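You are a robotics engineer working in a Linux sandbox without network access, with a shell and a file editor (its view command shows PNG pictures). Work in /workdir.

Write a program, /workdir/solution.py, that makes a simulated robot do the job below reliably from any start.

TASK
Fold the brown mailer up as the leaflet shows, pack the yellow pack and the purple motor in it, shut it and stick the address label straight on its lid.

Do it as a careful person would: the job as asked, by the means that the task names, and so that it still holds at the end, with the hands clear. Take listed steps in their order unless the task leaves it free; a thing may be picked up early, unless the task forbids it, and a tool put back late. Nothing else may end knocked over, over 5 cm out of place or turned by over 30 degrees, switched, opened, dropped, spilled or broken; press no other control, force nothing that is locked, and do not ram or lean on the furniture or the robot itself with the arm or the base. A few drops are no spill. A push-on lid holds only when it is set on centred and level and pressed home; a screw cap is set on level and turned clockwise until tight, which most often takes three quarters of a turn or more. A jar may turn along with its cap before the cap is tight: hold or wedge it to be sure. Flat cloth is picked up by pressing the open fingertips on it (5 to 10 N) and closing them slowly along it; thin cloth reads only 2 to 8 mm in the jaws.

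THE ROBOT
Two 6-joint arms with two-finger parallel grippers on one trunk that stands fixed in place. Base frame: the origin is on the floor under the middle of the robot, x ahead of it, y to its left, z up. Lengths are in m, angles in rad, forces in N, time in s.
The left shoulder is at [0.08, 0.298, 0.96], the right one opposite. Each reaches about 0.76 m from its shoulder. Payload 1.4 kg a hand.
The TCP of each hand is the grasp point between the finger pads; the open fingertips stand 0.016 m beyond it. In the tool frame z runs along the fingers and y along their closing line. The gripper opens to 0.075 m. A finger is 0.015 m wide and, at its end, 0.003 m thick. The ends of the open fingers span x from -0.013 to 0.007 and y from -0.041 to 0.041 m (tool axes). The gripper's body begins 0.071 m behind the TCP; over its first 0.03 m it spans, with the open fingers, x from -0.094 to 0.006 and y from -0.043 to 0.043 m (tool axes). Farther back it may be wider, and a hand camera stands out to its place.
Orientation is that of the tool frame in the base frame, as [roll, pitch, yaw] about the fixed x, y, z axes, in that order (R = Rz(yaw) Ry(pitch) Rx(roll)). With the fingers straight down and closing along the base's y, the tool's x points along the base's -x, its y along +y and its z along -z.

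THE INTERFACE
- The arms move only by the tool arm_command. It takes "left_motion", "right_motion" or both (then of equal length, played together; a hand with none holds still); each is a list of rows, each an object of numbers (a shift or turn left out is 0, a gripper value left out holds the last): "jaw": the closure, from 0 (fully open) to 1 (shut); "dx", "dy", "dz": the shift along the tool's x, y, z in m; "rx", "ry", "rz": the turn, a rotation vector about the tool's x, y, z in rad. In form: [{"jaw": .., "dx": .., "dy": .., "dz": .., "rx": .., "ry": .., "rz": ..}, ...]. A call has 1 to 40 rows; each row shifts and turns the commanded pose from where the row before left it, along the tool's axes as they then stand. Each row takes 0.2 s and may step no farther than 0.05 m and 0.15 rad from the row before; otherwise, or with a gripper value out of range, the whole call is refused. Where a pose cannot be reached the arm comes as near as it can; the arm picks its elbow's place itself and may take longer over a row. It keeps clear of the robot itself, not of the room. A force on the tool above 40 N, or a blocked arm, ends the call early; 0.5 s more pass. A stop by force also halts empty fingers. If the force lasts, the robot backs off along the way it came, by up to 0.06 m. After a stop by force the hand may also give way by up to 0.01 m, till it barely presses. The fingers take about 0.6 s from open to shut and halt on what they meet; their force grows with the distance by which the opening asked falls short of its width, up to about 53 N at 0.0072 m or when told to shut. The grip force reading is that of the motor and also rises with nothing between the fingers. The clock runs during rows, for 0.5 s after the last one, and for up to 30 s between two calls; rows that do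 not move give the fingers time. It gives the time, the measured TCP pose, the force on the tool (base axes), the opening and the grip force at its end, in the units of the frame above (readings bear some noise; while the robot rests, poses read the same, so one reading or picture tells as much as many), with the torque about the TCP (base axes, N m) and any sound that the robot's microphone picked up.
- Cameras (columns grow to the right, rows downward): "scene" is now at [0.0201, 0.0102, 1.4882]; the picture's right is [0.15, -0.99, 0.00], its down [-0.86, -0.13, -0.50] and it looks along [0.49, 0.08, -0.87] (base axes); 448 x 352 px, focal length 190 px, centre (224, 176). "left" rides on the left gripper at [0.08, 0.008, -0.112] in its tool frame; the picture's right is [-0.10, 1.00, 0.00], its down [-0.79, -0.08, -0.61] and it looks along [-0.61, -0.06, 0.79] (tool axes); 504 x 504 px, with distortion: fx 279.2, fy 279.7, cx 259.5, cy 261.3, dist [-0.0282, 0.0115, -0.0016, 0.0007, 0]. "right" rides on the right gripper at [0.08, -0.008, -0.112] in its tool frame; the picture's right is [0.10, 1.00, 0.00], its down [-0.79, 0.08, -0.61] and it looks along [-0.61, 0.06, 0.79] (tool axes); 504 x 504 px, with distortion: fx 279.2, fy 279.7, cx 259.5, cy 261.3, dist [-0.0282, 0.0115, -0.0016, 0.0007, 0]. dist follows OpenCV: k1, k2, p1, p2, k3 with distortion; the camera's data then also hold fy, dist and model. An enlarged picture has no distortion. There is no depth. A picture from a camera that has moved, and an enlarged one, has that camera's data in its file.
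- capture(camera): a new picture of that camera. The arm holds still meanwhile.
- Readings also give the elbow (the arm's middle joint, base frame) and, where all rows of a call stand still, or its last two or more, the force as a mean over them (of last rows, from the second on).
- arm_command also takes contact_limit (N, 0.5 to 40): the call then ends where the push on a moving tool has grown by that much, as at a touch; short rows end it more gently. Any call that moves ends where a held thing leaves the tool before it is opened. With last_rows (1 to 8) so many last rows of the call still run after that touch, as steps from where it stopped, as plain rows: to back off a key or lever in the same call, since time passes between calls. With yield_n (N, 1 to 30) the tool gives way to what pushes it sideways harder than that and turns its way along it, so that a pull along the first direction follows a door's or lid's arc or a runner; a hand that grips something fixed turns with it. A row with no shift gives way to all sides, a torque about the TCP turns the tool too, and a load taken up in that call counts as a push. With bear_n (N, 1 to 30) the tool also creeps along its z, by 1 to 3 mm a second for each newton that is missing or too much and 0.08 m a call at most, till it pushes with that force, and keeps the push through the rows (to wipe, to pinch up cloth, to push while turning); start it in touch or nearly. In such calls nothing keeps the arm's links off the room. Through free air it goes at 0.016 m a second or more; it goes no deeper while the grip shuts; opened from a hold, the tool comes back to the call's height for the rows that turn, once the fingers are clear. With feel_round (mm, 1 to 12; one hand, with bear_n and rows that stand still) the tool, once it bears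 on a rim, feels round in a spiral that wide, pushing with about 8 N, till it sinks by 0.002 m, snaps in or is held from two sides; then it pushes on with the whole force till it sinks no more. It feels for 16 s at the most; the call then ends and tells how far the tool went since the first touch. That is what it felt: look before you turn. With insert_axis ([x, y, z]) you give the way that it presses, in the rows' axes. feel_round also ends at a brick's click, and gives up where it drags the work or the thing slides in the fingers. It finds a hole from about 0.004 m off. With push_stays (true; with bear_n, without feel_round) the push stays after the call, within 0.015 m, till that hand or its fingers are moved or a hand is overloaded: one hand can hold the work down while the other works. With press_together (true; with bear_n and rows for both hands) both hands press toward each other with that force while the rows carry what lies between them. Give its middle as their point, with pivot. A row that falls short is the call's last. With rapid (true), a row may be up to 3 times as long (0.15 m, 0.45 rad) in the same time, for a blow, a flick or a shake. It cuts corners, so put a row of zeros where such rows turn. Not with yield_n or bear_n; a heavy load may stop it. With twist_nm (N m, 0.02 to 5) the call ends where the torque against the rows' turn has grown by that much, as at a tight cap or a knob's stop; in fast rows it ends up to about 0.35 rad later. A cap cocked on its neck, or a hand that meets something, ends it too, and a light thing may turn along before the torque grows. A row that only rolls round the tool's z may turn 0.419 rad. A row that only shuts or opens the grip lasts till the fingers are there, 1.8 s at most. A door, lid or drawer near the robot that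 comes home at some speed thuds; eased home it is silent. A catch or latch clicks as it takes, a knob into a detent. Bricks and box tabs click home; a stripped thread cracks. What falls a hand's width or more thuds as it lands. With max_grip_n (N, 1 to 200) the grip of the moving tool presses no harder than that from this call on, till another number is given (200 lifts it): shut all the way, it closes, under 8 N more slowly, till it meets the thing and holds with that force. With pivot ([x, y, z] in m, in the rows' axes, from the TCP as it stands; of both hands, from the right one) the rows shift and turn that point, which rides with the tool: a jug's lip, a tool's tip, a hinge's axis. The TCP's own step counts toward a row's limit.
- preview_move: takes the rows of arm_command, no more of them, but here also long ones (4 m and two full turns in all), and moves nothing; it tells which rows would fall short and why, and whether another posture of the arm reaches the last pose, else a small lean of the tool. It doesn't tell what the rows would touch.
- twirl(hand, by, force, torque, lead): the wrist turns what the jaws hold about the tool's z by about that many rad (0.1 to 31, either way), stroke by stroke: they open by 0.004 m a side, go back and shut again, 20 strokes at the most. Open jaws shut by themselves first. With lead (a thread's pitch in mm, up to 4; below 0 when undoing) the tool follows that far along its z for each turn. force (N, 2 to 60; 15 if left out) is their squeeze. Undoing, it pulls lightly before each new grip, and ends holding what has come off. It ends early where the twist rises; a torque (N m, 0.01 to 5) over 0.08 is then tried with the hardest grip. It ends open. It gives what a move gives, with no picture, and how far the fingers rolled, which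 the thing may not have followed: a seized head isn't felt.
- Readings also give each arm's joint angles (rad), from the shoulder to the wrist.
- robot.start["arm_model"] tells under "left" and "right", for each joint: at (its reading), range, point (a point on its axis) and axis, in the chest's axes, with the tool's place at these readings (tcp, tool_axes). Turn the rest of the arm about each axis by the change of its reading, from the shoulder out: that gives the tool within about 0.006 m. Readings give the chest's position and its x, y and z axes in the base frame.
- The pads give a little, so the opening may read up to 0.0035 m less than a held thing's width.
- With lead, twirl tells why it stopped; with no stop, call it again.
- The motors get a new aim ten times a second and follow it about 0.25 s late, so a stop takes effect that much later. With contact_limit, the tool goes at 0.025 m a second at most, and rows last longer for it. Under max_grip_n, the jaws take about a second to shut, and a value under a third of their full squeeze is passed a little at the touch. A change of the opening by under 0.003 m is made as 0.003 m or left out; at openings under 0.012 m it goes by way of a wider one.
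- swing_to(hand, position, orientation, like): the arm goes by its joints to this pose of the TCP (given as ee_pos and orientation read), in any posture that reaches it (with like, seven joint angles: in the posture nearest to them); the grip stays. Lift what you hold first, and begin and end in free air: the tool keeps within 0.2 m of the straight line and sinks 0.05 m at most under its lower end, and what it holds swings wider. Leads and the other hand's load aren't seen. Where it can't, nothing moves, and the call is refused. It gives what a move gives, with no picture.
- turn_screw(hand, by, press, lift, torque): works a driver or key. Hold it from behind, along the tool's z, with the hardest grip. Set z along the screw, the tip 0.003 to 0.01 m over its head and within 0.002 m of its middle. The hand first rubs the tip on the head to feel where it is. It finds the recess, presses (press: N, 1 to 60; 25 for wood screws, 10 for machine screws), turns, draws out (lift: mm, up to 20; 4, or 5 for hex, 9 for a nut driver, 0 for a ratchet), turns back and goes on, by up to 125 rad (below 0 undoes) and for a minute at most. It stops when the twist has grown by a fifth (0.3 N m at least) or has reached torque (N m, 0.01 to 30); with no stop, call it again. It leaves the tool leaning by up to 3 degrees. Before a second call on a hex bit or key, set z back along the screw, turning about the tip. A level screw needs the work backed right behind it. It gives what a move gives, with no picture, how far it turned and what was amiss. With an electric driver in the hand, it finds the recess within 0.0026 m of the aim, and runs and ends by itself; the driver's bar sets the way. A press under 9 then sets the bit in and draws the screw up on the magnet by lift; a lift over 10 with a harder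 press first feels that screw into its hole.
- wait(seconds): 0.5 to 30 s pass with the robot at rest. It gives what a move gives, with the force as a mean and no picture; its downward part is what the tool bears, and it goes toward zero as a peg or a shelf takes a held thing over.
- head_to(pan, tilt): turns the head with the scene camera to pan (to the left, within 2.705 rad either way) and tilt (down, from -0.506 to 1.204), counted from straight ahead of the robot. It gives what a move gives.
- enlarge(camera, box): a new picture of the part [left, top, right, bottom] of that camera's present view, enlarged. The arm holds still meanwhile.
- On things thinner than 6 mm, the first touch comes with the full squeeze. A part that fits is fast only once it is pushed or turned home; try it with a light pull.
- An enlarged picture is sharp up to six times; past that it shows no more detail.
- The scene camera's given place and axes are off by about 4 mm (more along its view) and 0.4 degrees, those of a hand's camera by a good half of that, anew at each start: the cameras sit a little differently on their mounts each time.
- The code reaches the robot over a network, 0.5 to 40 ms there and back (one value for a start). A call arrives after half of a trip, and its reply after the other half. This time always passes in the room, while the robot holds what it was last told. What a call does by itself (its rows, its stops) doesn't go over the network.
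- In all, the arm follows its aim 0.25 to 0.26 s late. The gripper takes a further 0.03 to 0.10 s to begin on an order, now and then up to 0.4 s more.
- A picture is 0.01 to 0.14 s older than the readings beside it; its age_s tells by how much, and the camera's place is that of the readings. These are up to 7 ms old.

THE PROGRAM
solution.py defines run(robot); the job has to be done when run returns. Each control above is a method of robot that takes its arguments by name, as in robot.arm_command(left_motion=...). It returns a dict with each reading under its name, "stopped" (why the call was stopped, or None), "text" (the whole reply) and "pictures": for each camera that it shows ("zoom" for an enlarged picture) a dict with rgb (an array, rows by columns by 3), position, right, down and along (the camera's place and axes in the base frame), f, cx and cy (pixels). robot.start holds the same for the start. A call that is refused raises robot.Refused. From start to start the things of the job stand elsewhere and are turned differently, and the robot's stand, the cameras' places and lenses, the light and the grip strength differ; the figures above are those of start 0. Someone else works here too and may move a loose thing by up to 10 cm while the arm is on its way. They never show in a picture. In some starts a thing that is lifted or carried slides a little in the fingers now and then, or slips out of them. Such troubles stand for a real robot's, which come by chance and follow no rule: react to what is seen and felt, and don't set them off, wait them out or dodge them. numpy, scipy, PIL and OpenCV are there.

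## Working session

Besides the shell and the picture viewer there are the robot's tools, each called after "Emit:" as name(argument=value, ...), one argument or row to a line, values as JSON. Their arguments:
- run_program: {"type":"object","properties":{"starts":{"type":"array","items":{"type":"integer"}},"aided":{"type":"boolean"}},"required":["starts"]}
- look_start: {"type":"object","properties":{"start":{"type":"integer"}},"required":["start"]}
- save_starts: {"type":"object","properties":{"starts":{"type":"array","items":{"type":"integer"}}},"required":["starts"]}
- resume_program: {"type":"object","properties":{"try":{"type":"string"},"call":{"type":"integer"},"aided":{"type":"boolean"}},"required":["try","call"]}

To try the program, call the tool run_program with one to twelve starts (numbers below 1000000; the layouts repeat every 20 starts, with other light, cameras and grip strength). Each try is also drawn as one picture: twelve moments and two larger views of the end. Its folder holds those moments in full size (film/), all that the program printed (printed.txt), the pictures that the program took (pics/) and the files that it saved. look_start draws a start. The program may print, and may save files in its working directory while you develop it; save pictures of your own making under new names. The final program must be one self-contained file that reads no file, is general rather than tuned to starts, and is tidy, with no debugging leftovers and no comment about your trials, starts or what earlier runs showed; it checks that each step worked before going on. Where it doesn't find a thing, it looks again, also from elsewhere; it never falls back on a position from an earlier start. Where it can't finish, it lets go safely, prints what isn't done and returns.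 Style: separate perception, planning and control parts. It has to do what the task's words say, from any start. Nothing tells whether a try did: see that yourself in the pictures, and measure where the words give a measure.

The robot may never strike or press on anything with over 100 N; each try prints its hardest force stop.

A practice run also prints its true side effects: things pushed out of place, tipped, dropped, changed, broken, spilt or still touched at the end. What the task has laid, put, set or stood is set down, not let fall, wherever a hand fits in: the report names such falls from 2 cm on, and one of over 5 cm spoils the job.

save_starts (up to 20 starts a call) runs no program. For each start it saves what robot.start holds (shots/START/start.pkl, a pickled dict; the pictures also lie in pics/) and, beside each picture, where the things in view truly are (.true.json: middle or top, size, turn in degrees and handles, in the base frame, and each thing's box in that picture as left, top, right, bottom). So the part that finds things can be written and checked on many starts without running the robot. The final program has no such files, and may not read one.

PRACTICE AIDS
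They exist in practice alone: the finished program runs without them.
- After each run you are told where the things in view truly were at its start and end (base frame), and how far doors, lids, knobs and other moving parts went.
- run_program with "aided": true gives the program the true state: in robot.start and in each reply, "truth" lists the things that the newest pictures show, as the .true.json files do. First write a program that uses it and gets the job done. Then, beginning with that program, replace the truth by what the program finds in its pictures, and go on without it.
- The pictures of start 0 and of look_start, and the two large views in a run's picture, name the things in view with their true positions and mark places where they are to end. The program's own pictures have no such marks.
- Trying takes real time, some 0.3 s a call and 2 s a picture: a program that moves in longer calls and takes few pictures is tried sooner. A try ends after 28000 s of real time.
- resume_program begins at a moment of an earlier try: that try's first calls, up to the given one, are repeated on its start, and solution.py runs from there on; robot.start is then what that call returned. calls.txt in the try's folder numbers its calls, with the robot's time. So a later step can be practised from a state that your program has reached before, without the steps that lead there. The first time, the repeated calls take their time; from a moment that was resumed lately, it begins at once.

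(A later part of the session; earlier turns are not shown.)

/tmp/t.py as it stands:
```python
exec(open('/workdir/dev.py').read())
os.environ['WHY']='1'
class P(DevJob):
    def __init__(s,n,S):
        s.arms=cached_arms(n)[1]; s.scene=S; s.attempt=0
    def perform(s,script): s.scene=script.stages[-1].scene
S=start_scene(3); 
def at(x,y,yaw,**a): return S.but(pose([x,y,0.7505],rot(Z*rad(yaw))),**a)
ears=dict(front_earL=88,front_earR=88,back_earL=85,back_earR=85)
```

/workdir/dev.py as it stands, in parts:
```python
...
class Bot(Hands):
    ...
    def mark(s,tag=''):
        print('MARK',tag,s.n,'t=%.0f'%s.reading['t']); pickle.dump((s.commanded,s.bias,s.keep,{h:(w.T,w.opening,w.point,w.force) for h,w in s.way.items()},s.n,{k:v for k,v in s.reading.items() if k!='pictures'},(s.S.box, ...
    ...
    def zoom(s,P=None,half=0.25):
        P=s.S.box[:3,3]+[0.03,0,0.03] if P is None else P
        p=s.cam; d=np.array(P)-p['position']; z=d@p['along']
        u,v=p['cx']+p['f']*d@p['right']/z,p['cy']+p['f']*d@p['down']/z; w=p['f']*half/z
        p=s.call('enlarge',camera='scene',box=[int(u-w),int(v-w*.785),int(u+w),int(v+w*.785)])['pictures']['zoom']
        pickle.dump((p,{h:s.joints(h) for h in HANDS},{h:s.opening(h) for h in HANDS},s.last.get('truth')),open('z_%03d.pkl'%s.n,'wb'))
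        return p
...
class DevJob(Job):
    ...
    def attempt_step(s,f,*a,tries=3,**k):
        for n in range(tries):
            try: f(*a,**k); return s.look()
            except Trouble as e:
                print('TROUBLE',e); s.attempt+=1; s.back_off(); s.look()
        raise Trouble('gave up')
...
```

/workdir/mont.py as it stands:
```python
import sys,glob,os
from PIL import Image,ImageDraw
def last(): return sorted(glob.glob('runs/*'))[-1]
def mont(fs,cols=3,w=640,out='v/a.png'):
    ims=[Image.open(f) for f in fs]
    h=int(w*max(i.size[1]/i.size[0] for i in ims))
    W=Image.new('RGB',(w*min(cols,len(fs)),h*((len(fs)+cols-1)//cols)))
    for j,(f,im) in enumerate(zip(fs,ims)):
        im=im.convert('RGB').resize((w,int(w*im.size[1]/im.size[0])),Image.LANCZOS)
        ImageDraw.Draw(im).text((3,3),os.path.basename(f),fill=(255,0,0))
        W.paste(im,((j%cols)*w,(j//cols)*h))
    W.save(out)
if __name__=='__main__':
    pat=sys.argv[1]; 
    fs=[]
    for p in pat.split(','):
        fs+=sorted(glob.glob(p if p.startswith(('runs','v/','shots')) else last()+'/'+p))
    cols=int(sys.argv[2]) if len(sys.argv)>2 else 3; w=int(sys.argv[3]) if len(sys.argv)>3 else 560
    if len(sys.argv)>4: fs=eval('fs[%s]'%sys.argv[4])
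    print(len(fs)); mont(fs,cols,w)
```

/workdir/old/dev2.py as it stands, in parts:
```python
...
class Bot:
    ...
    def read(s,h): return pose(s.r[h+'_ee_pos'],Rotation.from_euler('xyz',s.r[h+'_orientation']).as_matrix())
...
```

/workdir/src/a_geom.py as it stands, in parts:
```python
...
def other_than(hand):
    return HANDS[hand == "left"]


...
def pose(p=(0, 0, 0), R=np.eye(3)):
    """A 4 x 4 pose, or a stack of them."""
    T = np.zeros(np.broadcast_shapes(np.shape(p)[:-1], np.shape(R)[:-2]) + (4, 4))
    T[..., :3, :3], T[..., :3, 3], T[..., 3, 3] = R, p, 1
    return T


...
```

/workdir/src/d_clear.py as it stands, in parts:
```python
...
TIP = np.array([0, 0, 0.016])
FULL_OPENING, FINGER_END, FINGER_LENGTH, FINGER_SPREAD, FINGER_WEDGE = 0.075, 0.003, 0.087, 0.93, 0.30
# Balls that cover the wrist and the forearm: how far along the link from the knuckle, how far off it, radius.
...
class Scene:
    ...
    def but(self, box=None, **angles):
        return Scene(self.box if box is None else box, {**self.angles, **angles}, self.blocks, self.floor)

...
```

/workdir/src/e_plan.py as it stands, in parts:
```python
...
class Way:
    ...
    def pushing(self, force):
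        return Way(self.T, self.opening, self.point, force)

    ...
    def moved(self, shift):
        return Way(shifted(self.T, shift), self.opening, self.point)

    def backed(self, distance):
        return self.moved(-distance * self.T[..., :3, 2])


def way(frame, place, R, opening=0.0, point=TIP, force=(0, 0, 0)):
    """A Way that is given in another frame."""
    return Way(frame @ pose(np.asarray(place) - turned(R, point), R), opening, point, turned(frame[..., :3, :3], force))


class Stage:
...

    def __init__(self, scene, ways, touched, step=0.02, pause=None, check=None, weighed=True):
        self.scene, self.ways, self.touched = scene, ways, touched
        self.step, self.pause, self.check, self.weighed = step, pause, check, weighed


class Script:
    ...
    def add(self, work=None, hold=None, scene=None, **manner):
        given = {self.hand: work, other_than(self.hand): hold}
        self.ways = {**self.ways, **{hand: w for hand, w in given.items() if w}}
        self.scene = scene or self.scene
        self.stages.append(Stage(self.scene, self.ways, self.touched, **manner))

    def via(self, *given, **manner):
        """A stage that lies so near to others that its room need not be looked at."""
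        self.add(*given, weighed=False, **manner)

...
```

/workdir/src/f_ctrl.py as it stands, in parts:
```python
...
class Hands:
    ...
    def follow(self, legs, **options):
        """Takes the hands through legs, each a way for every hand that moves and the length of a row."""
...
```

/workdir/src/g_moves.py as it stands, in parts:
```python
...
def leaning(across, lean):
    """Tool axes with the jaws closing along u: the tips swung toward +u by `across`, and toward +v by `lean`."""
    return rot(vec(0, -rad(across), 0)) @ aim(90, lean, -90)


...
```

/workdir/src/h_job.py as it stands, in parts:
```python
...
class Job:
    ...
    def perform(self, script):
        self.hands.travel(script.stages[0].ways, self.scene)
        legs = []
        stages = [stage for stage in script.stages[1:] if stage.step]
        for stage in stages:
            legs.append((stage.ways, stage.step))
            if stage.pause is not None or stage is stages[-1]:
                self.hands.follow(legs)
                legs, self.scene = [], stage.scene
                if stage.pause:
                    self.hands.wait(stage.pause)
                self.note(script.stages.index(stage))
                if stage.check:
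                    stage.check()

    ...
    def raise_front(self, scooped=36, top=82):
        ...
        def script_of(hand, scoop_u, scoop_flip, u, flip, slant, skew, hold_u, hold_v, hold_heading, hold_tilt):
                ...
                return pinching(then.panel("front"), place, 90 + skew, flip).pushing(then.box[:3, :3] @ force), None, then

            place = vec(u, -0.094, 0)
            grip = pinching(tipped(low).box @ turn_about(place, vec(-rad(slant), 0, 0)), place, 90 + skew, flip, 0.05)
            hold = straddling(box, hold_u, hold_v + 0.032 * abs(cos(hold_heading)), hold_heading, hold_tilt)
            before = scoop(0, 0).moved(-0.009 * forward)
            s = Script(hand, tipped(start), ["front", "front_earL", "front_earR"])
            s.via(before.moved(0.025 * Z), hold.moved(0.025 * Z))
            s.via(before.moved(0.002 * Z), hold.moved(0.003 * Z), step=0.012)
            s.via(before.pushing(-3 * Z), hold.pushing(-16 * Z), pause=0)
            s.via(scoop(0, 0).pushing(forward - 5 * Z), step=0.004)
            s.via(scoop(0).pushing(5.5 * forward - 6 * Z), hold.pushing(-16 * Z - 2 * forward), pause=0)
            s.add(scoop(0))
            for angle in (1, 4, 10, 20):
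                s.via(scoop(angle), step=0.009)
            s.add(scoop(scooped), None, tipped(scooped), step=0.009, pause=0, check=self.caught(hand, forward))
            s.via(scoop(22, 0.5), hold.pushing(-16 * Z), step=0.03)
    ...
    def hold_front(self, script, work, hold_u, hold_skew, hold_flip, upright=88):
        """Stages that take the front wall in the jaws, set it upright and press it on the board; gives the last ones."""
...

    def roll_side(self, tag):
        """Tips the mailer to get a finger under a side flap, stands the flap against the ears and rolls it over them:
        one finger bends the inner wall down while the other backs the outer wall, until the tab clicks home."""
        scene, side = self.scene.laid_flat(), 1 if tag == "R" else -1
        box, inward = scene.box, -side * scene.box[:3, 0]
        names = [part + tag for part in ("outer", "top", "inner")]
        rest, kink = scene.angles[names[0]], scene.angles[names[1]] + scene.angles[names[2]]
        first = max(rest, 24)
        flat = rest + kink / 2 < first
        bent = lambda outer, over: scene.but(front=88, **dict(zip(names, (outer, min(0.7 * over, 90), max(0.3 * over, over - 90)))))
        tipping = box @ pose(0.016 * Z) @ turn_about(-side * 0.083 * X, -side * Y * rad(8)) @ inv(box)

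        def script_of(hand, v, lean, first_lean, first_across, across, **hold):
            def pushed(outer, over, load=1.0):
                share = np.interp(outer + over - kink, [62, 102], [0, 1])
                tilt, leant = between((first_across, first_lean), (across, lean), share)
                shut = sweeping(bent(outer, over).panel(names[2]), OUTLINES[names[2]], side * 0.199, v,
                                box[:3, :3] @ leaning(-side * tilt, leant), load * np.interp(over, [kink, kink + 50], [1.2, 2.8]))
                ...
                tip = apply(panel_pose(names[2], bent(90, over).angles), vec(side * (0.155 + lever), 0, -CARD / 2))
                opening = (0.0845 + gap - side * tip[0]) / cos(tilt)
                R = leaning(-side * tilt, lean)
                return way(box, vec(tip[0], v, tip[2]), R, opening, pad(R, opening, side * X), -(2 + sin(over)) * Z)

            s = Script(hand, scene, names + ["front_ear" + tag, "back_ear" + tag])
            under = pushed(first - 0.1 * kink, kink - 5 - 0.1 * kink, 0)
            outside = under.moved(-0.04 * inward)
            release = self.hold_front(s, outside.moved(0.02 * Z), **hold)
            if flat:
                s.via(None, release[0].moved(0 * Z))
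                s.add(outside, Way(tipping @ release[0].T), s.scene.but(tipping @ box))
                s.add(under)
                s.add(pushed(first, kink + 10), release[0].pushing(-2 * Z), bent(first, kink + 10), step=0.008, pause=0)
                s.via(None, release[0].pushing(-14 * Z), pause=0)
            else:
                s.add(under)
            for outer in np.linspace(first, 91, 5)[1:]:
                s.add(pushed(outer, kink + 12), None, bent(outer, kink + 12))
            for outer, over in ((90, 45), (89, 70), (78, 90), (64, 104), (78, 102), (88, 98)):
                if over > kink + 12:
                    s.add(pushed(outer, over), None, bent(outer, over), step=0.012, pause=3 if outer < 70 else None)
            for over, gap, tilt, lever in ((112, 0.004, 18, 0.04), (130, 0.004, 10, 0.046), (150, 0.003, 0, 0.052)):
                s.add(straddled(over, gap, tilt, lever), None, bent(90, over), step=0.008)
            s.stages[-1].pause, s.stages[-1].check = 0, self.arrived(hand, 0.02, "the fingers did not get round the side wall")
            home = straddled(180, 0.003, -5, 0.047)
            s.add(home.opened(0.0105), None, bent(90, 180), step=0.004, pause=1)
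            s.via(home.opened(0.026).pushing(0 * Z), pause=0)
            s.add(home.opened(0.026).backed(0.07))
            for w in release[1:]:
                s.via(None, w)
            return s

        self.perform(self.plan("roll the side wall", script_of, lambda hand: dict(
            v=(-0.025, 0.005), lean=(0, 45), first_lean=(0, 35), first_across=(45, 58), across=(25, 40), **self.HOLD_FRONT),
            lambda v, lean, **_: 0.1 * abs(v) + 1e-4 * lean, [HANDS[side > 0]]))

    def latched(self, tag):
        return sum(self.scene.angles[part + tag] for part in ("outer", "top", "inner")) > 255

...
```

View /workdir/v/a.png

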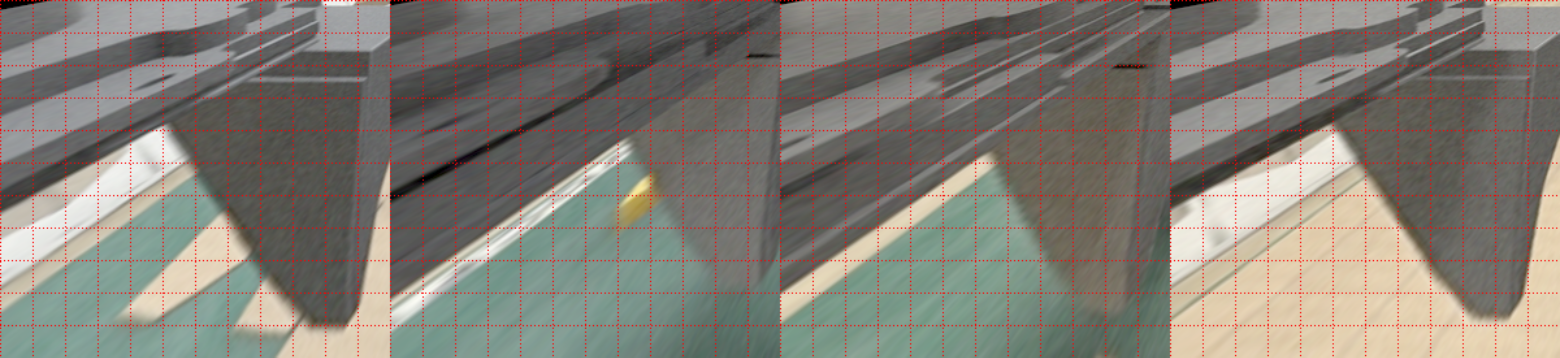

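```bash
cd /workdir
python3 - <<'E'
p='src/h_job.py'; s=open(p).read()
s=s.replace('''    def roll_side(self, tag):''','''    def hold_ears(self, script, work, hold_lean, hold_tilt):
        """Stages that take both far ears lightly in the jaws, stroke them down till their walls stand upright and
        then clamp them; gives the last ones."""
        scene, side = script.scene, self.arms[script.hand].side
        R = leaning(-side * hold_tilt, hold_lean)
        at = lambda z, opening=0.0: way(scene.box, vec(side * 0.08, 0.015, z), R, opening)
        script.touched[other_than(script.hand)] = [wall + "_ear" + "LR"[int(side > 0)] for wall in ("front", "back")]
        script.add(work, at(0.024, 0.04).backed(0.06))
        script.add(None, at(0.024, 0.04), pause=0)
        script.via(None, at(0.024), pause=1, grip=4)
        script.via(None, at(0.009).pushing(-5 * Z), step=0.002, pause=0)
        script.via(None, at(0.009).pushing(-5 * Z), pause=0.5, grip=200)
        script.add(None, at(0.009).pushing(-12 * Z), scene.but(front=89, back=89), pause=0)
        return at(0.009), at(0.009), at(0.009, 0.03), at(0.009, 0.03).backed(0.08)

    def roll_side(self, tag, by_ears=False):''')
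s=s.replace("bent = lambda outer, over: scene.but(front=88, **dict","upright = dict(front=89, back=89) if by_ears else dict(front=88)\n        bent = lambda outer, over: scene.but(**upright, **dict")
s=s.replace("release = self.hold_front(s, outside.moved(0.02 * Z), **hold)","release = (self.hold_ears if by_ears else self.hold_front)(s, outside.moved(0.02 * Z), **hold)")
s=s.replace('''((90, 45), (89, 70), (78, 90), (64, 104), (78, 102), (88, 98))''','((90, 45), (90, 70), (90, 88))').replace(", step=0.012, pause=3 if outer < 70 else None)",", step=0.012)")
s=s.replace("across=(25, 40), **self.HOLD_FRONT),\n            lambda v, lean, **_: 0.1 * abs(v) + 1e-4 * lean,","across=(25, 40),\n            **(dict(hold_lean=(30, 45), hold_tilt=(-1, 1)) if by_ears else self.HOLD_FRONT)),\n            lambda v, lean, **_: 0.1 * abs(v) + 1e-4 * lean,")
s=s.replace("self.hands.follow(legs)\n","self.hands.follow(legs, **({\"max_grip_n\": stage.grip} if stage.grip else {}))\n")
open(p,'w').write(s)
p='src/e_plan.py'; s=open(p).read()
s=s.replace("check=None, weighed=True):","check=None, grip=None, weighed=True):").replace("self.step, self.pause, self.check, self.weighed = step, pause, check, weighed","self.step, self.pause, self.check, self.grip, self.weighed = step, pause, check, grip, weighed")
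open(p,'w').write(s)
p='src/d_clear.py'; s=open(p).read()
s=s.replace("0.087, 0.93, 0.30","0.087, 0.8, 0.30")
open(p,'w').write(s)
E
cat > /tmp/t1.py <<'E'
exec(open('/tmp/t.py').read())
p=P(3,at(0.385,0.02,-90,front=81,back=77,**ears)); p.roll_side('L',True)
del os.environ['WHY']
p=P(3,at(0.385,0.1,-90,front=81,back=77,**ears)); p.roll_side('R',True)
E
python3 /tmp/t1.py; cat runs/054_start3/calls.txt | tail -45 | cut -c1-100 | head -20; ls runs/054_start3/*.pkl
```

```text
plan roll the side wall left v=-0.0147 lean=21.5 first_lean=13.6 first_across=51.1 across=33.4 hold_lean=37.5 hold_tilt=1 room 3 cost 58 8.9s
    0 l sl0.36/0.36 all51 fl51 tr60 pack88 | r sl0.42/0.42 all28 fl87 tr24 front68 arms 215/215
    1 l sl0.36/0.36 all51 fl51 tr60 pack88 | r sl0.63/0.63 all29 fl39 tr54 front29 arms 231/224
    5 l sl0.36/0.36 all51 fl51 tr60 pack88 | r sl0.63/0.59 all11 fl25 tr17 front_earR11 arms 232/222
    7 l sl0.36/0.36 all31 fl31 tr59 innerL88 | r sl0.54/0.54 all11 fl41 tr55 front_earR11 arms 238/230
    8 l sl0.37/0.37 all15 fl31 tr60 innerL15 | r sl0.54/0.54 all11 fl41 tr55 front_earR11 arms 208/202
    9 l sl0.37/0.34 all23 fl51 tr61 innerL23 | r sl0.63/0.63 all11 fl25 tr48 front_earR11 arms 195/193
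    11 l sl0.37/0.34 all26 fl61 tr62 innerL26 | r sl0.63/0.59 all11 fl25 tr11 front_earR11 arms 163/162
    12 l sl0.45/0.43 all35 fl65 tr62 innerL35 | r sl0.63/0.59 all11 fl25 tr11 front_earR11 arms 139/143
    13 l sl0.33/0.33 all39 fl84 tr67 innerL39 | r sl0.63/0.59 all11 fl25 tr11 front_earR11 arms 114/111
    14 l sl0.26/0.26 all42 fl94 tr66 innerL42 | r sl0.63/0.59 all11 fl25 tr11 front_earR11 arms 91/86
    15 l sl0.31/0.32 all29 fl83 tr58 tuck29 | r sl0.63/0.59 all11 fl25 tr11 front_earR11 arms 71/76
    16 l sl0.38/0.39 all21 fl67 tr47 tuck21 | r sl0.63/0.59 all11 fl25 tr11 front_earR11 arms 63/74
    17 l sl0.40/0.39 all14 fl53 tr41 wingL14 | r sl0.63/0.59 all11 fl25 tr11 front_earR11 arms 63/76
    18 l sl0.46/0.48 all10 fl53 tr43 wingL10 | r sl0.63/0.59 all11 fl25 tr11 front_earR11 arms 49/57
    19 l sl0.53/0.54 all10 fl45 tr42 wingL10 | r sl0.63/0.59 all11 fl25 tr11 front_earR11 arms 39/38
    20 l sl0.61/0.63 all10 fl38 tr41 lid10 | r sl0.63/0.59 all11 fl25 tr11 front_earR11 arms 8/29
    21 l sl0.64/0.65 all9 fl35 tr43 tuck9 | r sl0.63/0.59 all11 fl25 tr11 front_earR11 arms 3/31
    23 l sl0.44/0.44 all30 fl99 tr50 tuck30 | r sl0.63/0.59 all11 fl25 tr11 front_earR11 arms 13/34
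plan roll the side wall right v=0.00492 lean=37.6 first_lean=0.0433 first_across=45 across=39.2 hold_lean=35.2 hold_tilt=0.439 room 8 cost 71 8.4s
80 245.1 s arm_command
81 246.1 s wait
82 247.4 s arm_command
83 250.4 s arm_command
84 252.9 s wait
85 257.4 s arm_command
86 260.6 s arm_command
87 260.6 s enlarge
88 268.1 s arm_command
89 269.2 s arm_command
90 270.4 s arm_command
91 271.4 s wait
92 272.7 s arm_command
93 275.8 s arm_command
94 277.3 s wait
95 282.9 s arm_command
96 286.1 s arm_command
97 286.1 s enlarge
98 298.6 s arm_command
99 299.7 s arm_command
runs/054_start3/mark_3_260.60.pkl
runs/054_start3/mark_3_286.10.pkl
runs/054_start3/z_067.pkl
runs/054_start3/z_077.pkl
runs/054_start3/z_087.pkl
runs/054_start3/z_097.pkl
runs/054_start3/z_124.pkl
```

```bash
cd /workdir && cat > solution.py <<'E'
exec(open('/workdir/dev.py').read())
def run(robot):
    j=DevJob(robot,3)
    j.slow=True; j.watch='back front front_earL back_earL outerL topL innerL'
    j.attempt_step(j.roll_side,'L',tries=1); j.b.mark(); print(j.b.sounds)
    j.b.zoom(half=0.12)
    j.slow=False; j.attempt_step(j.carry,pose([0.40,0.10,0.7505],rot(-Z*np.pi/2)),tries=1)
    j.slow=True; j.watch='back front front_earR back_earR outerR topR innerR'
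    j.attempt_step(j.roll_side,'R',not j.latched('L'),tries=1); j.b.mark(); print(j.b.sounds)
    j.b.zoom(half=0.12)
E
python3 dry.py 3 runs/054_start3/mark_3_286.10.pkl
```

```text
plan roll the side wall left v=-0.000409 lean=19.2 first_lean=9.77 first_across=55.9 across=25.8 hold_u=0.0486 hold_skew=31.1 hold_flip=-1 room 11 cost 4 7.3s
MARK  123 t=316
[]
plan move the mailer right u=0.0281 skew=0.00792 flip=-1 room 19 cost 1 5.4s
plan roll the side wall right v=-0.0159 lean=14.2 first_lean=0 first_across=45.6 across=28.5 hold_u=0.0371 hold_skew=-34.8 hold_flip=0.267 room 11 cost 9 8.1s
MARK  158 t=357
[]
dry ok t=357
```

Emit:
resume_program(
  try="054_start3",
  call=97,
  aided=true,
)

```text
start 3: the program crashed; ended at 358 s after 39 calls; force stops 0; side effects: none; picture: runs/055_start3/film.png
truly, at the start (base frame, m): brown mailer middle [0.415, -0.01, 0.75], turned -90.0 degrees; yellow pack middle [0.58, 0.354, 0.762], turned -41.0 degrees; brown mailer inside top [0.419, -0.01, 0.752], turned -90.0 degrees; purple motor middle [0.569, 0.187, 0.767], turned 68.0 degrees; address label middle [0.418, -0.325, 0.824], turned -90.0 degrees; brown mailer left inner wall middle [0.415, 0.177, 0.75], turned to -0.0 degrees (shut 90.0, open 0.0); brown mailer left wall top middle [0.415, 0.142, 0.75], turned to -0.0 degrees (shut 90.0, open 0.0); brown mailer right front ear middle [0.332, -0.113, 0.75], turned to -0.0 degrees (shut 90.0, open 0.0); brown mailer left front ear middle [0.332, 0.093, 0.75], turned to -0.0 degrees (shut 90.0, open 0.0); brown mailer left outer wall middle [0.415, 0.106, 0.75], turned to -0.0 degrees (shut 90.0, open 0.0); brown mailer right wall top middle [0.415, -0.162, 0.75], turned to -0.0 degrees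 (shut 90.0, open 0.0); brown mailer right outer wall middle [0.415, -0.126, 0.75], turned to 0.0 degrees (shut 90.0, open 0.0); brown mailer right inner wall middle [0.415, -0.197, 0.75], turned to -0.0 degrees (shut 90.0, open 0.0); brown mailer front wall middle [0.331, -0.01, 0.75], turned to 0.0 degrees (shut 90.0, open 0.0); brown mailer left back ear middle [0.498, 0.093, 0.75], turned to 0.0 degrees (shut 90.0, open 0.0); brown mailer right back ear middle [0.498, -0.113, 0.75], turned to 0.0 degrees (shut 90.0, open 0.0)
truly, at the end (base frame, m): brown mailer middle [0.394, 0.1, 0.75], turned -90.0 degrees; yellow pack middle [0.58, 0.354, 0.762], turned -41.0 degrees; brown mailer inside top [0.398, 0.1, 0.752], turned -90.0 degrees; address label middle [0.418, -0.325, 0.824], turned -90.0 degrees; label feeder middle [0.461, -0.325, 0.786], turned -90.0 degrees; brown mailer right inner wall middle [0.395, -0.087, 0.753], turned to 1.0 degrees (shut 90.0, open 0.0); brown mailer left wall top middle [0.394, 0.225, 0.804], turned to 36.5 degrees (shut 90.0, open 0.0); brown mailer left inner wall middle [0.394, 0.196, 0.821], turned to 68.4 degrees (shut 90.0, open 0.0); brown mailer right wall top middle [0.395, -0.052, 0.751], turned to 1.2 degrees (shut 90.0, open 0.0); brown mailer left outer wall middle [0.394, 0.204, 0.776], turned to 50.9 degrees (shut 90.0, open 0.0); brown mailer left front ear middle [0.361, 0.18, 0.785], turned to 90.0 degrees (shut 90.0, open 0.0); brown mailer right outer wall middle [0.395, -0.016, 0.751], turned to 0.4 degrees (shut 90.0, open 0.0); brown mailer right front ear middle [0.361, 0.021, 0.785], turned to 92.9 degrees (shut 90.0, open 0.0); brown mailer right lid wing middle [0.474, 0.004, 0.862], turned to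 6.2 degrees (shut 90.0, open 0.0); brown mailer left lid wing middle [0.482, 0.195, 0.859], turned to -13.8 degrees (shut 90.0, open 0.0); brown mailer left back ear middle [0.433, 0.183, 0.786], turned to 83.3 degrees (shut 90.0, open 0.0)
truly, parts that move: brown mailer left inner wall turns from 90 (shut) to 0 (open) degrees: -0 at the start, -0 to 122.4 on the way, 68.4 at the end; brown mailer left wall top turns from 90 (shut) to 0 (open) degrees: -0 at the start, -0 to 70.5 on the way, 36.5 at the end; brown mailer right front ear turns from 90 (shut) to 0 (open) degrees: -0 at the start, -1.1 to 166.8 on the way, 92.9 at the end; brown mailer left front ear turns from 90 (shut) to 0 (open) degrees: -0 at the start, -0 to 90.6 on the way, 90 at the end; brown mailer left outer wall turns from 90 (shut) to 0 (open) degrees: -0 at the start, -0 to 90.4 on the way, 50.9 at the end; brown mailer right wall top turns from 90 (shut) to 0 (open) degrees: -0 at the start, -0 to 1.3 on the way, 1.2 at the end; brown mailer right outer wall turns from 90 (shut) to 0 (open) degrees: 0 at the start, 0 to 4.7 on the way, 0.4 at the end; brown mailer right inner wall turns from 90 (shut) to 0 (open) degrees: -0 at the start, -0 to 1 on the way, 1 at the end
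22 -90.0 t0 l err[3, 0, 1] F[-2, -2, 2] r err[-1, -1, 1] F[0, 0, 15]
TEXT ['stopped in row 4 (left hand): the held thing left the tool; the commanded pose is now the measured one']
19 o12/3 back=77 beL=90 front=88 feL=90 innerL=122 outerL=90 topL=55 | 383 22 -91.0 t0 l err[4, 1, 2] F[-2, 0, 0] r err[0, -1, 1] F[2, -1, 17]
20 o26/3 back=77 beL=90 front=88 feL=90 innerL=117 outerL=90 topL=49 | 383 22 -91.0 t0 l err[7, 1, 2] F[0, -1, 0] r err[0, -1, 1] F[-1, -1, 15]
21 o26/3 back=77 beL=84 front=88 feL=90 innerL=71 outerL=60 topL=37 | 383 22 -91.0 t0 l err[-1, -3, -5] F[-1, -1, -1] r err[0, -1, 1] F[1, -1, 17]
24 o26/30 back=77 beL=83 front=81 feL=90 innerL=72 outerL=59 topL=38 | 383 22 -90.0 t0 l err[-1, -3, -5] F[0, -2, 0] r err[-1, -1, -2] F[-2, 1, -2]
look t=329 back=77 beL=83 beR=81 front=81 feL=90 feR=93 innerL=68 outerL=51 topL=37 wingL=-14 wingR=6 | 383 22 -90.0 t0
MARK  124 t=329
[]
plan move the mailer right u=0.028 skew=0.00521 flip=-0.189 room 19 cost 1 5.3s
1 o20/30 back=77 beL=83 front=81 feL=90 innerL=68 outerL=51 topL=37 | 383 22 -90.0 t0 l err[-1, 0, -2] F[0, 0, 0] r err[1, -4, 0] F[1, -2, 0]
2 o20/2 back=76 beL=83 front=82 feL=90 innerL=68 outerL=51 topL=37 | 382 23 -90.0 t0 l err[-1, 0, -2] F[0, 1, 0] r err[1, -1, 0] F[-1, -1, 1]
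7 o20/2 back=74 beL=83 front=82 feL=90 innerL=68 outerL=51 topL=37 | 394 100 -90.0 t0 l err[0, 1, -2] F[0, 0, 0] r err[2, -5, 0] F[2, -3, 0]
9 o20/30 back=74 beL=83 front=81 feL=90 innerL=68 outerL=51 topL=37 | 394 100 -90.0 t0 l err[0, 1, -2] F[0, 0, 0] r err[4, -2, -7] F[4, -2, 0]
look t=349 back=74 beL=83 beR=81 front=81 feL=90 feR=93 innerL=68 outerL=51 topL=36 wingL=-14 wingR=6 | 394 100 -90.0 t0
NO PLAN roll the side wall right v=-0.00145 lean=4.26 first_lean=28.3 first_across=51.4 across=37.3 hold_lean=32.7 hold_tilt=-0.64 -0.01190863735973835
TROUBLE no room to roll the side wall
look t=358 back=74 beL=83 beR=81 front=81 feL=90 feR=93 innerL=68 outerL=51 topL=36 wingL=-14 wingR=6 | 394 100 -90.0 t0
Traceback (most recent call last):
  File "solution.py", line 9, in run
    j.attempt_step(j.roll_side,'R',not j.latched('L'),tries=1); j.b.mark(); print(j.b.sounds)
    ~~~~~~~~~~~~~~^^^^^^^^^^^^^^^^^^^^^^^^^^^^^^^^^^^^^^^^^^^^
  File "<string>", line 97, in attempt_step
<run_path>.Trouble: gave up
```

```bash
cd /workdir && cut -c1-200 runs/055_start3/printed.txt | sed -n 9,22p; python3 mont.py 'pics/*zoom.png' 3 520 '-4:-1'; tail -3 runs/055_start3/calls.txt
```

```text
9 o44/3 back=76 beL=83 front=88 feL=91 innerL=7 outerL=40 topL=8 | 382 23 -90.0 t0 l err[1, 0, 2] F[0, -1, -1] r err[-1, -2, 1] F[1, 0, 16]
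10 o70/3 back=76 beL=83 front=88 feL=91 innerL=7 outerL=58 topL=8 | 382 23 -90.0 t0 l err[2, 0, 3] F[-2, 1, 0] r err[-1, -2, 1] F[1, 0, 16]
11 o70/3 back=76 beL=84 front=88 feL=91 innerL=7 outerL=74 topL=7 | 382 23 -90.0 t0 l err[1, 0, 1] F[-1, -2, 0] r err[-1, -1, 1] F[0, 0, 17]
12 o70/3 back=76 beL=90 front=88 feL=91 innerL=7 outerL=90 topL=8 | 382 23 -90.0 t0 l err[2, 0, 1] F[0, 0, 0] r err[-1, -1, 1] F[0, 0, 16]
13 o70/3 back=76 beL=90 front=88 feL=91 innerL=14 outerL=90 topL=29 | 382 23 -90.0 t0 l err[-1, 0, 0] F[-2, 0, 2] r err[-1, -1, 1] F[0, 0, 16]
14 o71/3 back=76 beL=91 front=88 feL=91 innerL=23 outerL=90 topL=45 | 382 23 -90.0 t0 l err[-1, -1, 0] F[0, 0, 2] r err[-1, -1, 1] F[0, 0, 16]
15 o71/3 back=76 beL=92 front=88 feL=91 innerL=35 outerL=90 topL=54 | 382 23 -90.0 t0 l err[-3, -1, -1] F[-1, 0, 1] r err[-1, -1, 1] F[0, 0, 16]
16 o53/3 back=76 beL=93 front=88 feL=91 innerL=49 outerL=88 topL=69 | 382 22 -90.0 t0 l err[-1, 0, 1] F[-1, -1, 3] r err[-1, -1, 1] F[0, 0, 15]
17 o50/3 back=76 beL=89 front=88 feL=91 innerL=64 outerL=88 topL=70 | 382 22 -90.0 t0 l err[0, -1, 0] F[-1, -1, 2] r err[-1, -1, 1] F[0, 0, 17]
18 o39/3 back=76 beL=89 front=88 feL=91 innerL=82 outerL=88 topL=68 | 382 22 -90.0 t0 l err[3, 0, 1] F[-2, -2, 2] r err[-1, -1, 1] F[0, 0, 15]
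TEXT ['stopped in row 4 (left hand): the held thing left the tool; the commanded pose is now the measured one']
19 o12/3 back=77 beL=90 front=88 feL=90 innerL=122 outerL=90 topL=55 | 383 22 -91.0 t0 l err[4, 1, 2] F[-2, 0, 0] r err[0, -1, 1] F[2, -1, 17]
20 o26/3 back=77 beL=90 front=88 feL=90 innerL=117 outerL=90 topL=49 | 383 22 -91.0 t0 l err[7, 1, 2] F[0, -1, 0] r err[0, -1, 1] F[-1, -1, 15]
21 o26/3 back=77 beL=84 front=88 feL=90 innerL=71 outerL=60 topL=37 | 383 22 -91.0 t0 l err[-1, -3, -5] F[-1, -1, -1] r err[0, -1, 1] F[1, -1, 17]
3
134 357.1 s arm_command
135 357.9 s arm_command
136 357.9 s enlarge
```

```bash
cd /workdir
cat > /tmp/t1.py <<'E'
exec(open('/tmp/t.py').read())
del os.environ['WHY']
import sys
S.blocks={}
for x,y,yaw in eval(sys.argv[1]):
  print(x,y,yaw,end=' ')
  try: p=P(3,at(x,y,yaw,front=81,back=77,**ears)); p.roll_side('L',True)
  except Trouble: pass
E
(python3 /tmp/t1.py "[(0.42,0,-90),(0.42,0,-70),(0.42,0,-110),(0.42,0.07,-90),(0.42,-0.07,-90),(0.46,0,-90)]" > /tmp/o1 &
python3 /tmp/t1.py "[(0.42,0.07,-70),(0.42,0.07,-110),(0.42,-0.07,-70),(0.42,-0.07,-110),(0.46,0,-70),(0.46,0,-110)]" > /tmp/o2; wait); cat /tmp/o1 /tmp/o2 | cut -c1-200
```

```text
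0.42 0 -90 plan roll the side wall left v=-0.00881 lean=25.3 first_lean=17.7 first_across=53.1 across=35.3 hold_lean=38.3 hold_tilt=1 room 7 cost 42 7.0s
0.42 0 -70 plan roll the side wall left v=-4.34e-05 lean=32 first_lean=0.0166 first_across=56.1 across=34.4 hold_lean=36.9 hold_tilt=1 room 11 cost 34 6.5s
0.42 0 -110 plan roll the side wall left v=-0.00692 lean=26.5 first_lean=16.9 first_across=58 across=33.5 hold_lean=38.3 hold_tilt=1 room 1 cost 51 7.0s
0.42 0.07 -90 plan roll the side wall left v=0.000181 lean=31.9 first_lean=2.78 first_across=58 across=36.7 hold_lean=38.3 hold_tilt=1 room 10 cost 36 6.5s
0.42 -0.07 -90 plan roll the side wall left v=0.005 lean=36.4 first_lean=25 first_across=58 across=40 hold_lean=36.8 hold_tilt=1 room 10 cost 37 6.5s
0.46 0 -90 plan roll the side wall left v=0.005 lean=35 first_lean=13.2 first_across=58 across=35.6 hold_lean=38.3 hold_tilt=1 room 11 cost 33 6.4s
0.42 0.07 -70 plan roll the side wall left v=0.005 lean=35.3 first_lean=0.322 first_across=55.9 across=32.5 hold_lean=36.8 hold_tilt=1 room 9 cost 39 7.1s
0.42 0.07 -110 plan roll the side wall left v=0.00142 lean=30.2 first_lean=19.8 first_across=55.6 across=39.7 hold_lean=38.3 hold_tilt=1 room -1 cost 59 7.0s
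0.42 -0.07 -70 plan roll the side wall left v=-0.00673 lean=27.3 first_lean=0.058 first_across=46.8 across=34.2 hold_lean=38.3 hold_tilt=0.999 room 11 cost 35 6.6s
0.42 -0.07 -110 plan roll the side wall left v=0.000172 lean=32.2 first_lean=12.7 first_across=57.7 across=39.8 hold_lean=38.2 hold_tilt=1 room 7 cost 39 5.7s
0.46 0 -70 plan roll the side wall left v=3.85e-05 lean=32 first_lean=5.73 first_across=58 across=34.3 hold_lean=37 hold_tilt=1 room 11 cost 32 5.4s
0.46 0 -110 plan roll the side wall left v=0.005 lean=35.3 first_lean=24.4 first_across=57.4 across=40 hold_lean=36.8 hold_tilt=1 room 4 cost 44 5.7s
```

```bash
cd /workdir && cat > solution.py <<'E'
exec(open('/workdir/dev.py').read())
def run(robot):
    j=DevJob(robot,3)
    j.attempt_step(j.carry,pose([0.44,0.03,0.7505],rot(-Z*rad(82))),tries=1); j.b.mark()
    j.slow=True; j.watch='back front front_ear* back_ear* outerL topL innerL'
    j.attempt_step(j.roll_side,'L',True,tries=1); j.b.mark(); print(j.b.sounds)
    j.b.zoom(half=0.12)
E
python3 dry.py 3 runs/054_start3/mark_3_286.10.pkl
```

```text
plan move the mailer right u=0.028 skew=0.0019 flip=-0.104 room 19 cost 1 5.7s
MARK  105 t=298
plan roll the side wall left v=0.005 lean=34.8 first_lean=7.39 first_across=52.2 across=29.5 hold_lean=39.8 hold_tilt=0.0451 room 6 cost 69 9.1s
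GUARD? -1 mm at t=324.6
GUARD? -9 mm at t=324.6
GUARD? -11 mm at t=324.6
MARK  134 t=329
[]
dry ok t=329
```

Emit:
resume_program(
  try="054_start3",
  call=97,
  aided=true,
)

```text
start 3: the program crashed; ended at 355 s after 37 calls; force stops 0; side effects: none; picture: runs/056_start3/film.png
truly, at the start (base frame, m): brown mailer middle [0.415, -0.01, 0.75], turned -90.0 degrees; yellow pack middle [0.58, 0.354, 0.762], turned -41.0 degrees; brown mailer inside top [0.419, -0.01, 0.752], turned -90.0 degrees; purple motor middle [0.569, 0.187, 0.767], turned 68.0 degrees; address label middle [0.418, -0.325, 0.824], turned -90.0 degrees; brown mailer left inner wall middle [0.415, 0.177, 0.75], turned to -0.0 degrees (shut 90.0, open 0.0); brown mailer left wall top middle [0.415, 0.142, 0.75], turned to -0.0 degrees (shut 90.0, open 0.0); brown mailer right front ear middle [0.332, -0.113, 0.75], turned to -0.0 degrees (shut 90.0, open 0.0); brown mailer left front ear middle [0.332, 0.093, 0.75], turned to -0.0 degrees (shut 90.0, open 0.0); brown mailer left outer wall middle [0.415, 0.106, 0.75], turned to -0.0 degrees (shut 90.0, open 0.0); brown mailer right wall top middle [0.415, -0.162, 0.75], turned to -0.0 degrees (shut 90.0, open 0.0); brown mailer right outer wall middle [0.415, -0.126, 0.75], turned to 0.0 degrees (shut 90.0, open 0.0); brown mailer right inner wall middle [0.415, -0.197, 0.75], turned to -0.0 degrees (shut 90.0, open 0.0); brown mailer front wall middle [0.331, -0.01, 0.75], turned to 0.0 degrees (shut 90.0, open 0.0); brown mailer left back ear middle [0.498, 0.093, 0.75], turned to 0.0 degrees (shut 90.0, open 0.0); brown mailer right back ear middle [0.498, -0.113, 0.75], turned to 0.0 degrees (shut 90.0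, open 0.0)
truly, at the end (base frame, m): brown mailer middle [0.451, 0.026, 0.75], turned -86.0 degrees; yellow pack middle [0.58, 0.354, 0.762], turned -41.0 degrees; brown mailer inside top [0.455, 0.026, 0.752], turned -86.0 degrees; purple motor middle [0.569, 0.187, 0.767], turned 68.0 degrees; brown mailer right front ear middle [0.424, -0.057, 0.785], turned to 87.0 degrees (shut 90.0, open 0.0); brown mailer right back ear middle [0.494, -0.055, 0.786], turned to 81.0 degrees (shut 90.0, open 0.0); brown mailer right outer wall middle [0.46, -0.09, 0.751], turned to 0.5 degrees (shut 90.0, open 0.0); brown mailer left front ear middle [0.412, 0.104, 0.785], turned to 89.1 degrees (shut 90.0, open 0.0); brown mailer left inner wall middle [0.444, 0.124, 0.825], turned to 69.0 degrees (shut 90.0, open 0.0); brown mailer front wall middle [0.395, 0.022, 0.782], turned to 81.3 degrees (shut 90.0, open 0.0); parcel board middle [0.49, -0.01, 0.744], turned -90.0 degrees; brown mailer right wall top middle [0.463, -0.125, 0.751], turned to 0.8 degrees (shut 90.0, open 0.0); brown mailer left wall top middle [0.442, 0.15, 0.805], turned to 26.8 degrees (shut 90.0, open 0.0); brown mailer left outer wall middle [0.444, 0.13, 0.776], turned to 51.4 degrees (shut 90.0, open 0.0); brown mailer back wall middle [0.51, 0.03, 0.782], turned to 77.7 degrees (shut 90.0, open 0.0); brown mailer right lid wing middle [0.533, -0.064, 0.863], turned to 6.2 degrees (shut 90.0, open 0.0)
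truly, parts that move: brown mailer left inner wall turns from 90 (shut) to 0 (open) degrees: -0 at the start, -0 to 126.9 on the way, 69 at the end; brown mailer left wall top turns from 90 (shut) to 0 (open) degrees: -0 at the start, -0 to 55.8 on the way, 26.8 at the end; brown mailer right front ear turns from 90 (shut) to 0 (open) degrees: -0 at the start, -0 to 93 on the way, 87 at the end; brown mailer left front ear turns from 90 (shut) to 0 (open) degrees: -0 at the start, -0 to 90.6 on the way, 89.1 at the end; brown mailer left outer wall turns from 90 (shut) to 0 (open) degrees: -0 at the start, -0 to 90.5 on the way, 51.4 at the end; brown mailer right wall top turns from 90 (shut) to 0 (open) degrees: -0 at the start, -0 to 0.8 on the way, 0.8 at the end; brown mailer right outer wall turns from 90 (shut) to 0 (open) degrees: 0 at the start, 0 to 2.2 on the way, 0.5 at the end; brown mailer right inner wall turns from 90 (shut) to 0 (open) degrees: -0 at the start, -0 to 0.6 on the way, 0.6 at the end
uterL=64 topL=28 | 450 26 -86.0 t0 l err[-1, 2, -1] F[0, 1, 0] r err[5, -2, -2] F[0, 1, 13]
TEXT ['right hand out of reach, approached as far as the arm can: row 9 (row 9: the arm would meet the other arm; short by 0.014 m and 0.0 rad)']
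TROUBLE a pose is out of reach
TEXT ['right hand out of reach, approached as far as the arm can: row 1 (row 1: the arm would meet the other arm; short by 0.014 m and 0.0 rad)']
Traceback (most recent call last):
  File "<string>", line 94, in attempt_step
  File "/workdir/src/h_job.py", line 346, in roll_side
    self.perform(self.plan("roll the side wall", script_of, lambda hand: dict(
    ~~~~~~~~~~~~^^^^^^^^^^^^^^^^^^^^^^^^^^^^^^^^^^^^^^^^^^^^^^^^^^^^^^^^^^^^^^
  File "/workdir/src/h_job.py", line 25, in perform
    self.hands.follow(legs, **({"max_grip_n": stage.grip} if stage.grip else {}))
    ~~~~~~~~~~~~~~~~~^^^^^^^^^^^^^^^^^^^^^^^^^^^^^^^^^^^^^^^^^^^^^^^^^^^^^^^^^^^^
  File "/workdir/src/f_ctrl.py", line 94, in follow
    self._play(aims, **options)
    ~~~~~~~~~~^^^^^^^^^^^^^^^^^
  File "/workdir/src/f_ctrl.py", line 77, in _play
    raise Trouble(stop)
<run_path>.Trouble: a pose is out of reach

During handling of the above exception, another exception occurred:

Traceback (most recent call last):
  File "solution.py", line 6, in run
    j.attempt_step(j.roll_side,'L',True,tries=1); j.b.mark(); print(j.b.sounds)
    ~~~~~~~~~~~~~~^^^^^^^^^^^^^^^^^^^^^^^^^^^^^^
  File "<string>", line 96, in attempt_step
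  File "<string>", line 100, in back_off
  File "/workdir/src/f_ctrl.py", line 94, in follow
    self._play(aims, **options)
    ~~~~~~~~~~^^^^^^^^^^^^^^^^^
  File "/workdir/src/f_ctrl.py", line 77, in _play
    raise Trouble(stop)
<run_path>.Trouble: a pose is out of reach
```

```bash
cd /workdir && cut -c1-200 $(ls -d runs/* | tail -1)/printed.txt | sed -n 6,22p
```

```text
look t=304 back=74 beL=83 beR=81 front=81 feL=91 feR=93 wingL=-14 wingR=6 | 439 31 -82.0 t0
MARK  105 t=304
plan roll the side wall left v=0.005 lean=34.8 first_lean=23.6 first_across=58 across=39.4 hold_lean=39.9 hold_tilt=0.0591 room 6 cost 69 10.7s
1 o12/39 back=74 beL=83 beR=81 front=81 feL=91 feR=93 innerL=-0 outerL=0 topL=0 | 439 31 -82.0 t0 l err[-1, 0, 1] F[0, 0, 1] r err[-1, 0, 0] F[1, -2, 1]
2 o12/2 back=74 beL=83 beR=90 front=81 feL=91 feR=91 innerL=-0 outerL=0 topL=0 | 439 32 -82.0 t0 l err[-1, 0, 1] F[0, 1, 1] r err[-1, 0, 0] F[1, -1, 0]
3 o12/2 back=77 beL=83 beR=91 front=81 feL=91 feR=91 innerL=-0 outerL=0 topL=0 | 439 32 -82.0 t0 l err[-1, 0, 1] F[0, 1, 0] r err[-3, 0, 12] F[2, -8, 12]
4 o12/2 back=77 beL=83 beR=91 front=81 feL=91 feR=91 innerL=-0 outerL=0 topL=0 | 439 32 -82.0 t0 l err[-1, 0, 1] F[0, 0, 0] r err[-3, 0, 12] F[2, -6, 12]
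5 o12/3 back=93 beL=83 beR=90 front=83 feL=91 feR=90 innerL=-0 outerL=0 topL=0 | 439 32 -82.0 t0 l err[-1, 0, 1] F[0, 0, 1] r err[-3, -6, 1] F[1, -4, 15]
7 o12/2 back=93 beL=83 beR=90 front=84 feL=91 feR=90 innerL=-0 outerL=15 topL=0 | 443 29 -82.0 t7 l err[1, -2, 0] F[0, 0, 0] r err[1, -4, -5] F[-1, 2, -1]
8 o12/2 back=93 beL=83 beR=90 front=84 feL=91 feR=90 innerL=1 outerL=1 topL=1 | 443 29 -82.0 t7 l err[-1, 2, 0] F[0, -1, 0] r err[3, -4, -6] F[-1, 1, 1]
9 o12/3 back=92 beL=83 beR=91 front=83 feL=91 feR=91 innerL=9 outerL=15 topL=10 | 443 30 -82.0 t2 l err[1, -1, 0] F[0, 1, -2] r err[-1, -4, 0] F[1, -2, 5]
10 o12/3 back=92 beL=83 beR=90 front=83 feL=91 feR=90 innerL=9 outerL=16 topL=10 | 443 30 -82.0 t1 l err[1, -1, 0] F[-1, 0, -1] r err[-2, -2, 1] F[1, -2, 16]
11 o44/3 back=92 beL=83 beR=90 front=84 feL=91 feR=90 innerL=7 outerL=37 topL=8 | 444 30 -82.0 t1 l err[1, -1, 1] F[0, 1, -1] r err[-3, -3, 1] F[2, 0, 14]
12 o70/2 back=93 beL=83 beR=90 front=84 feL=91 feR=90 innerL=7 outerL=55 topL=8 | 444 30 -82.0 t1 l err[1, 0, 3] F[-1, 1, 0] r err[-3, -3, 0] F[-1, 0, 14]
13 o70/2 back=92 beL=83 beR=90 front=84 feL=91 feR=90 innerL=7 outerL=73 topL=7 | 444 30 -82.0 t1 l err[2, -1, 2] F[0, 3, -2] r err[-2, -4, -1] F[1, 0, 14]
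14 o70/2 back=92 beL=90 beR=90 front=84 feL=91 feR=90 innerL=3 outerL=90 topL=5 | 444 30 -82.0 t1 l err[-1, 0, -1] F[-1, 1, 0] r err[-2, -4, -1] F[0, 0, 14]
15 o70/3 back=93 beL=90 beR=90 front=84 feL=91 feR=89 innerL=2 outerL=90 topL=5 | 452 27 -87.0 t0 l err[-22, 15, 3] F[-10, -3, 6] r err[2, -3, -1] F[0, -1, 16]
```

```bash
cd /workdir
cut -c1-220 runs/056_start3/printed.txt | sed -n 20,34p; python3 mont.py 'film/*.png' 3 520 '-6:'
```

```text
13 o70/2 back=92 beL=83 beR=90 front=84 feL=91 feR=90 innerL=7 outerL=73 topL=7 | 444 30 -82.0 t1 l err[2, -1, 2] F[0, 3, -2] r err[-2, -4, -1] F[1, 0, 14]
14 o70/2 back=92 beL=90 beR=90 front=84 feL=91 feR=90 innerL=3 outerL=90 topL=5 | 444 30 -82.0 t1 l err[-1, 0, -1] F[-1, 1, 0] r err[-2, -4, -1] F[0, 0, 14]
15 o70/3 back=93 beL=90 beR=90 front=84 feL=91 feR=89 innerL=2 outerL=90 topL=5 | 452 27 -87.0 t0 l err[-22, 15, 3] F[-10, -3, 6] r err[2, -3, -1] F[0, -1, 16]
16 o70/3 back=92 beL=90 beR=89 front=85 feL=91 feR=88 innerL=35 outerL=90 topL=24 | 452 27 -87.0 t0 l err[-13, 8, 0] F[-7, -1, 5] r err[3, -2, -1] F[1, -1, 14]
17 o71/3 back=92 beL=90 beR=88 front=84 feL=91 feR=87 innerL=56 outerL=90 topL=25 | 452 27 -87.0 t0 l err[-2, 6, 6] F[0, 0, 4] r err[3, -2, -1] F[1, -3, 17]
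18 o52/3 back=92 beL=90 beR=88 front=84 feL=91 feR=87 innerL=92 outerL=90 topL=25 | 452 27 -87.0 t0 l err[1, 5, 5] F[-1, 0, 3] r err[4, -2, -1] F[1, -2, 16]
19 o50/3 back=92 beL=90 beR=88 front=84 feL=91 feR=87 innerL=108 outerL=90 topL=25 | 452 27 -87.0 t0 l err[3, 4, 6] F[1, 0, 2] r err[3, -2, -1] F[1, -2, 16]
20 o39/3 back=92 beL=90 beR=88 front=84 feL=91 feR=87 innerL=127 outerL=90 topL=25 | 452 27 -87.0 t0 l err[4, 1, 2] F[-1, -1, 2] r err[3, -2, 0] F[1, -1, 18]
21 o10/2 back=91 beL=90 beR=88 front=85 feL=90 feR=87 innerL=123 outerL=90 topL=56 | 451 26 -86.0 t0 l err[6, -2, -2] F[-2, -1, 1] r err[4, -2, -1] F[1, -2, 17]
22 o26/2 back=91 beL=90 beR=88 front=85 feL=90 feR=87 innerL=120 outerL=90 topL=52 | 451 26 -86.0 t0 l err[5, -2, 0] F[0, 0, 0] r err[4, -2, -1] F[1, -1, 15]
23 o26/3 back=93 beL=90 beR=88 front=86 feL=89 feR=87 innerL=80 outerL=64 topL=28 | 450 26 -86.0 t0 l err[-1, 2, -1] F[0, 1, 0] r err[5, -2, -2] F[0, 1, 13]
TEXT ['right hand out of reach, approached as far as the arm can: row 9 (row 9: the arm would meet the other arm; short by 0.014 m and 0.0 rad)']
TROUBLE a pose is out of reach
TEXT ['right hand out of reach, approached as far as the arm can: row 1 (row 1: the arm would meet the other arm; short by 0.014 m and 0.0 rad)']
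Traceback (most recent call last):
6
```

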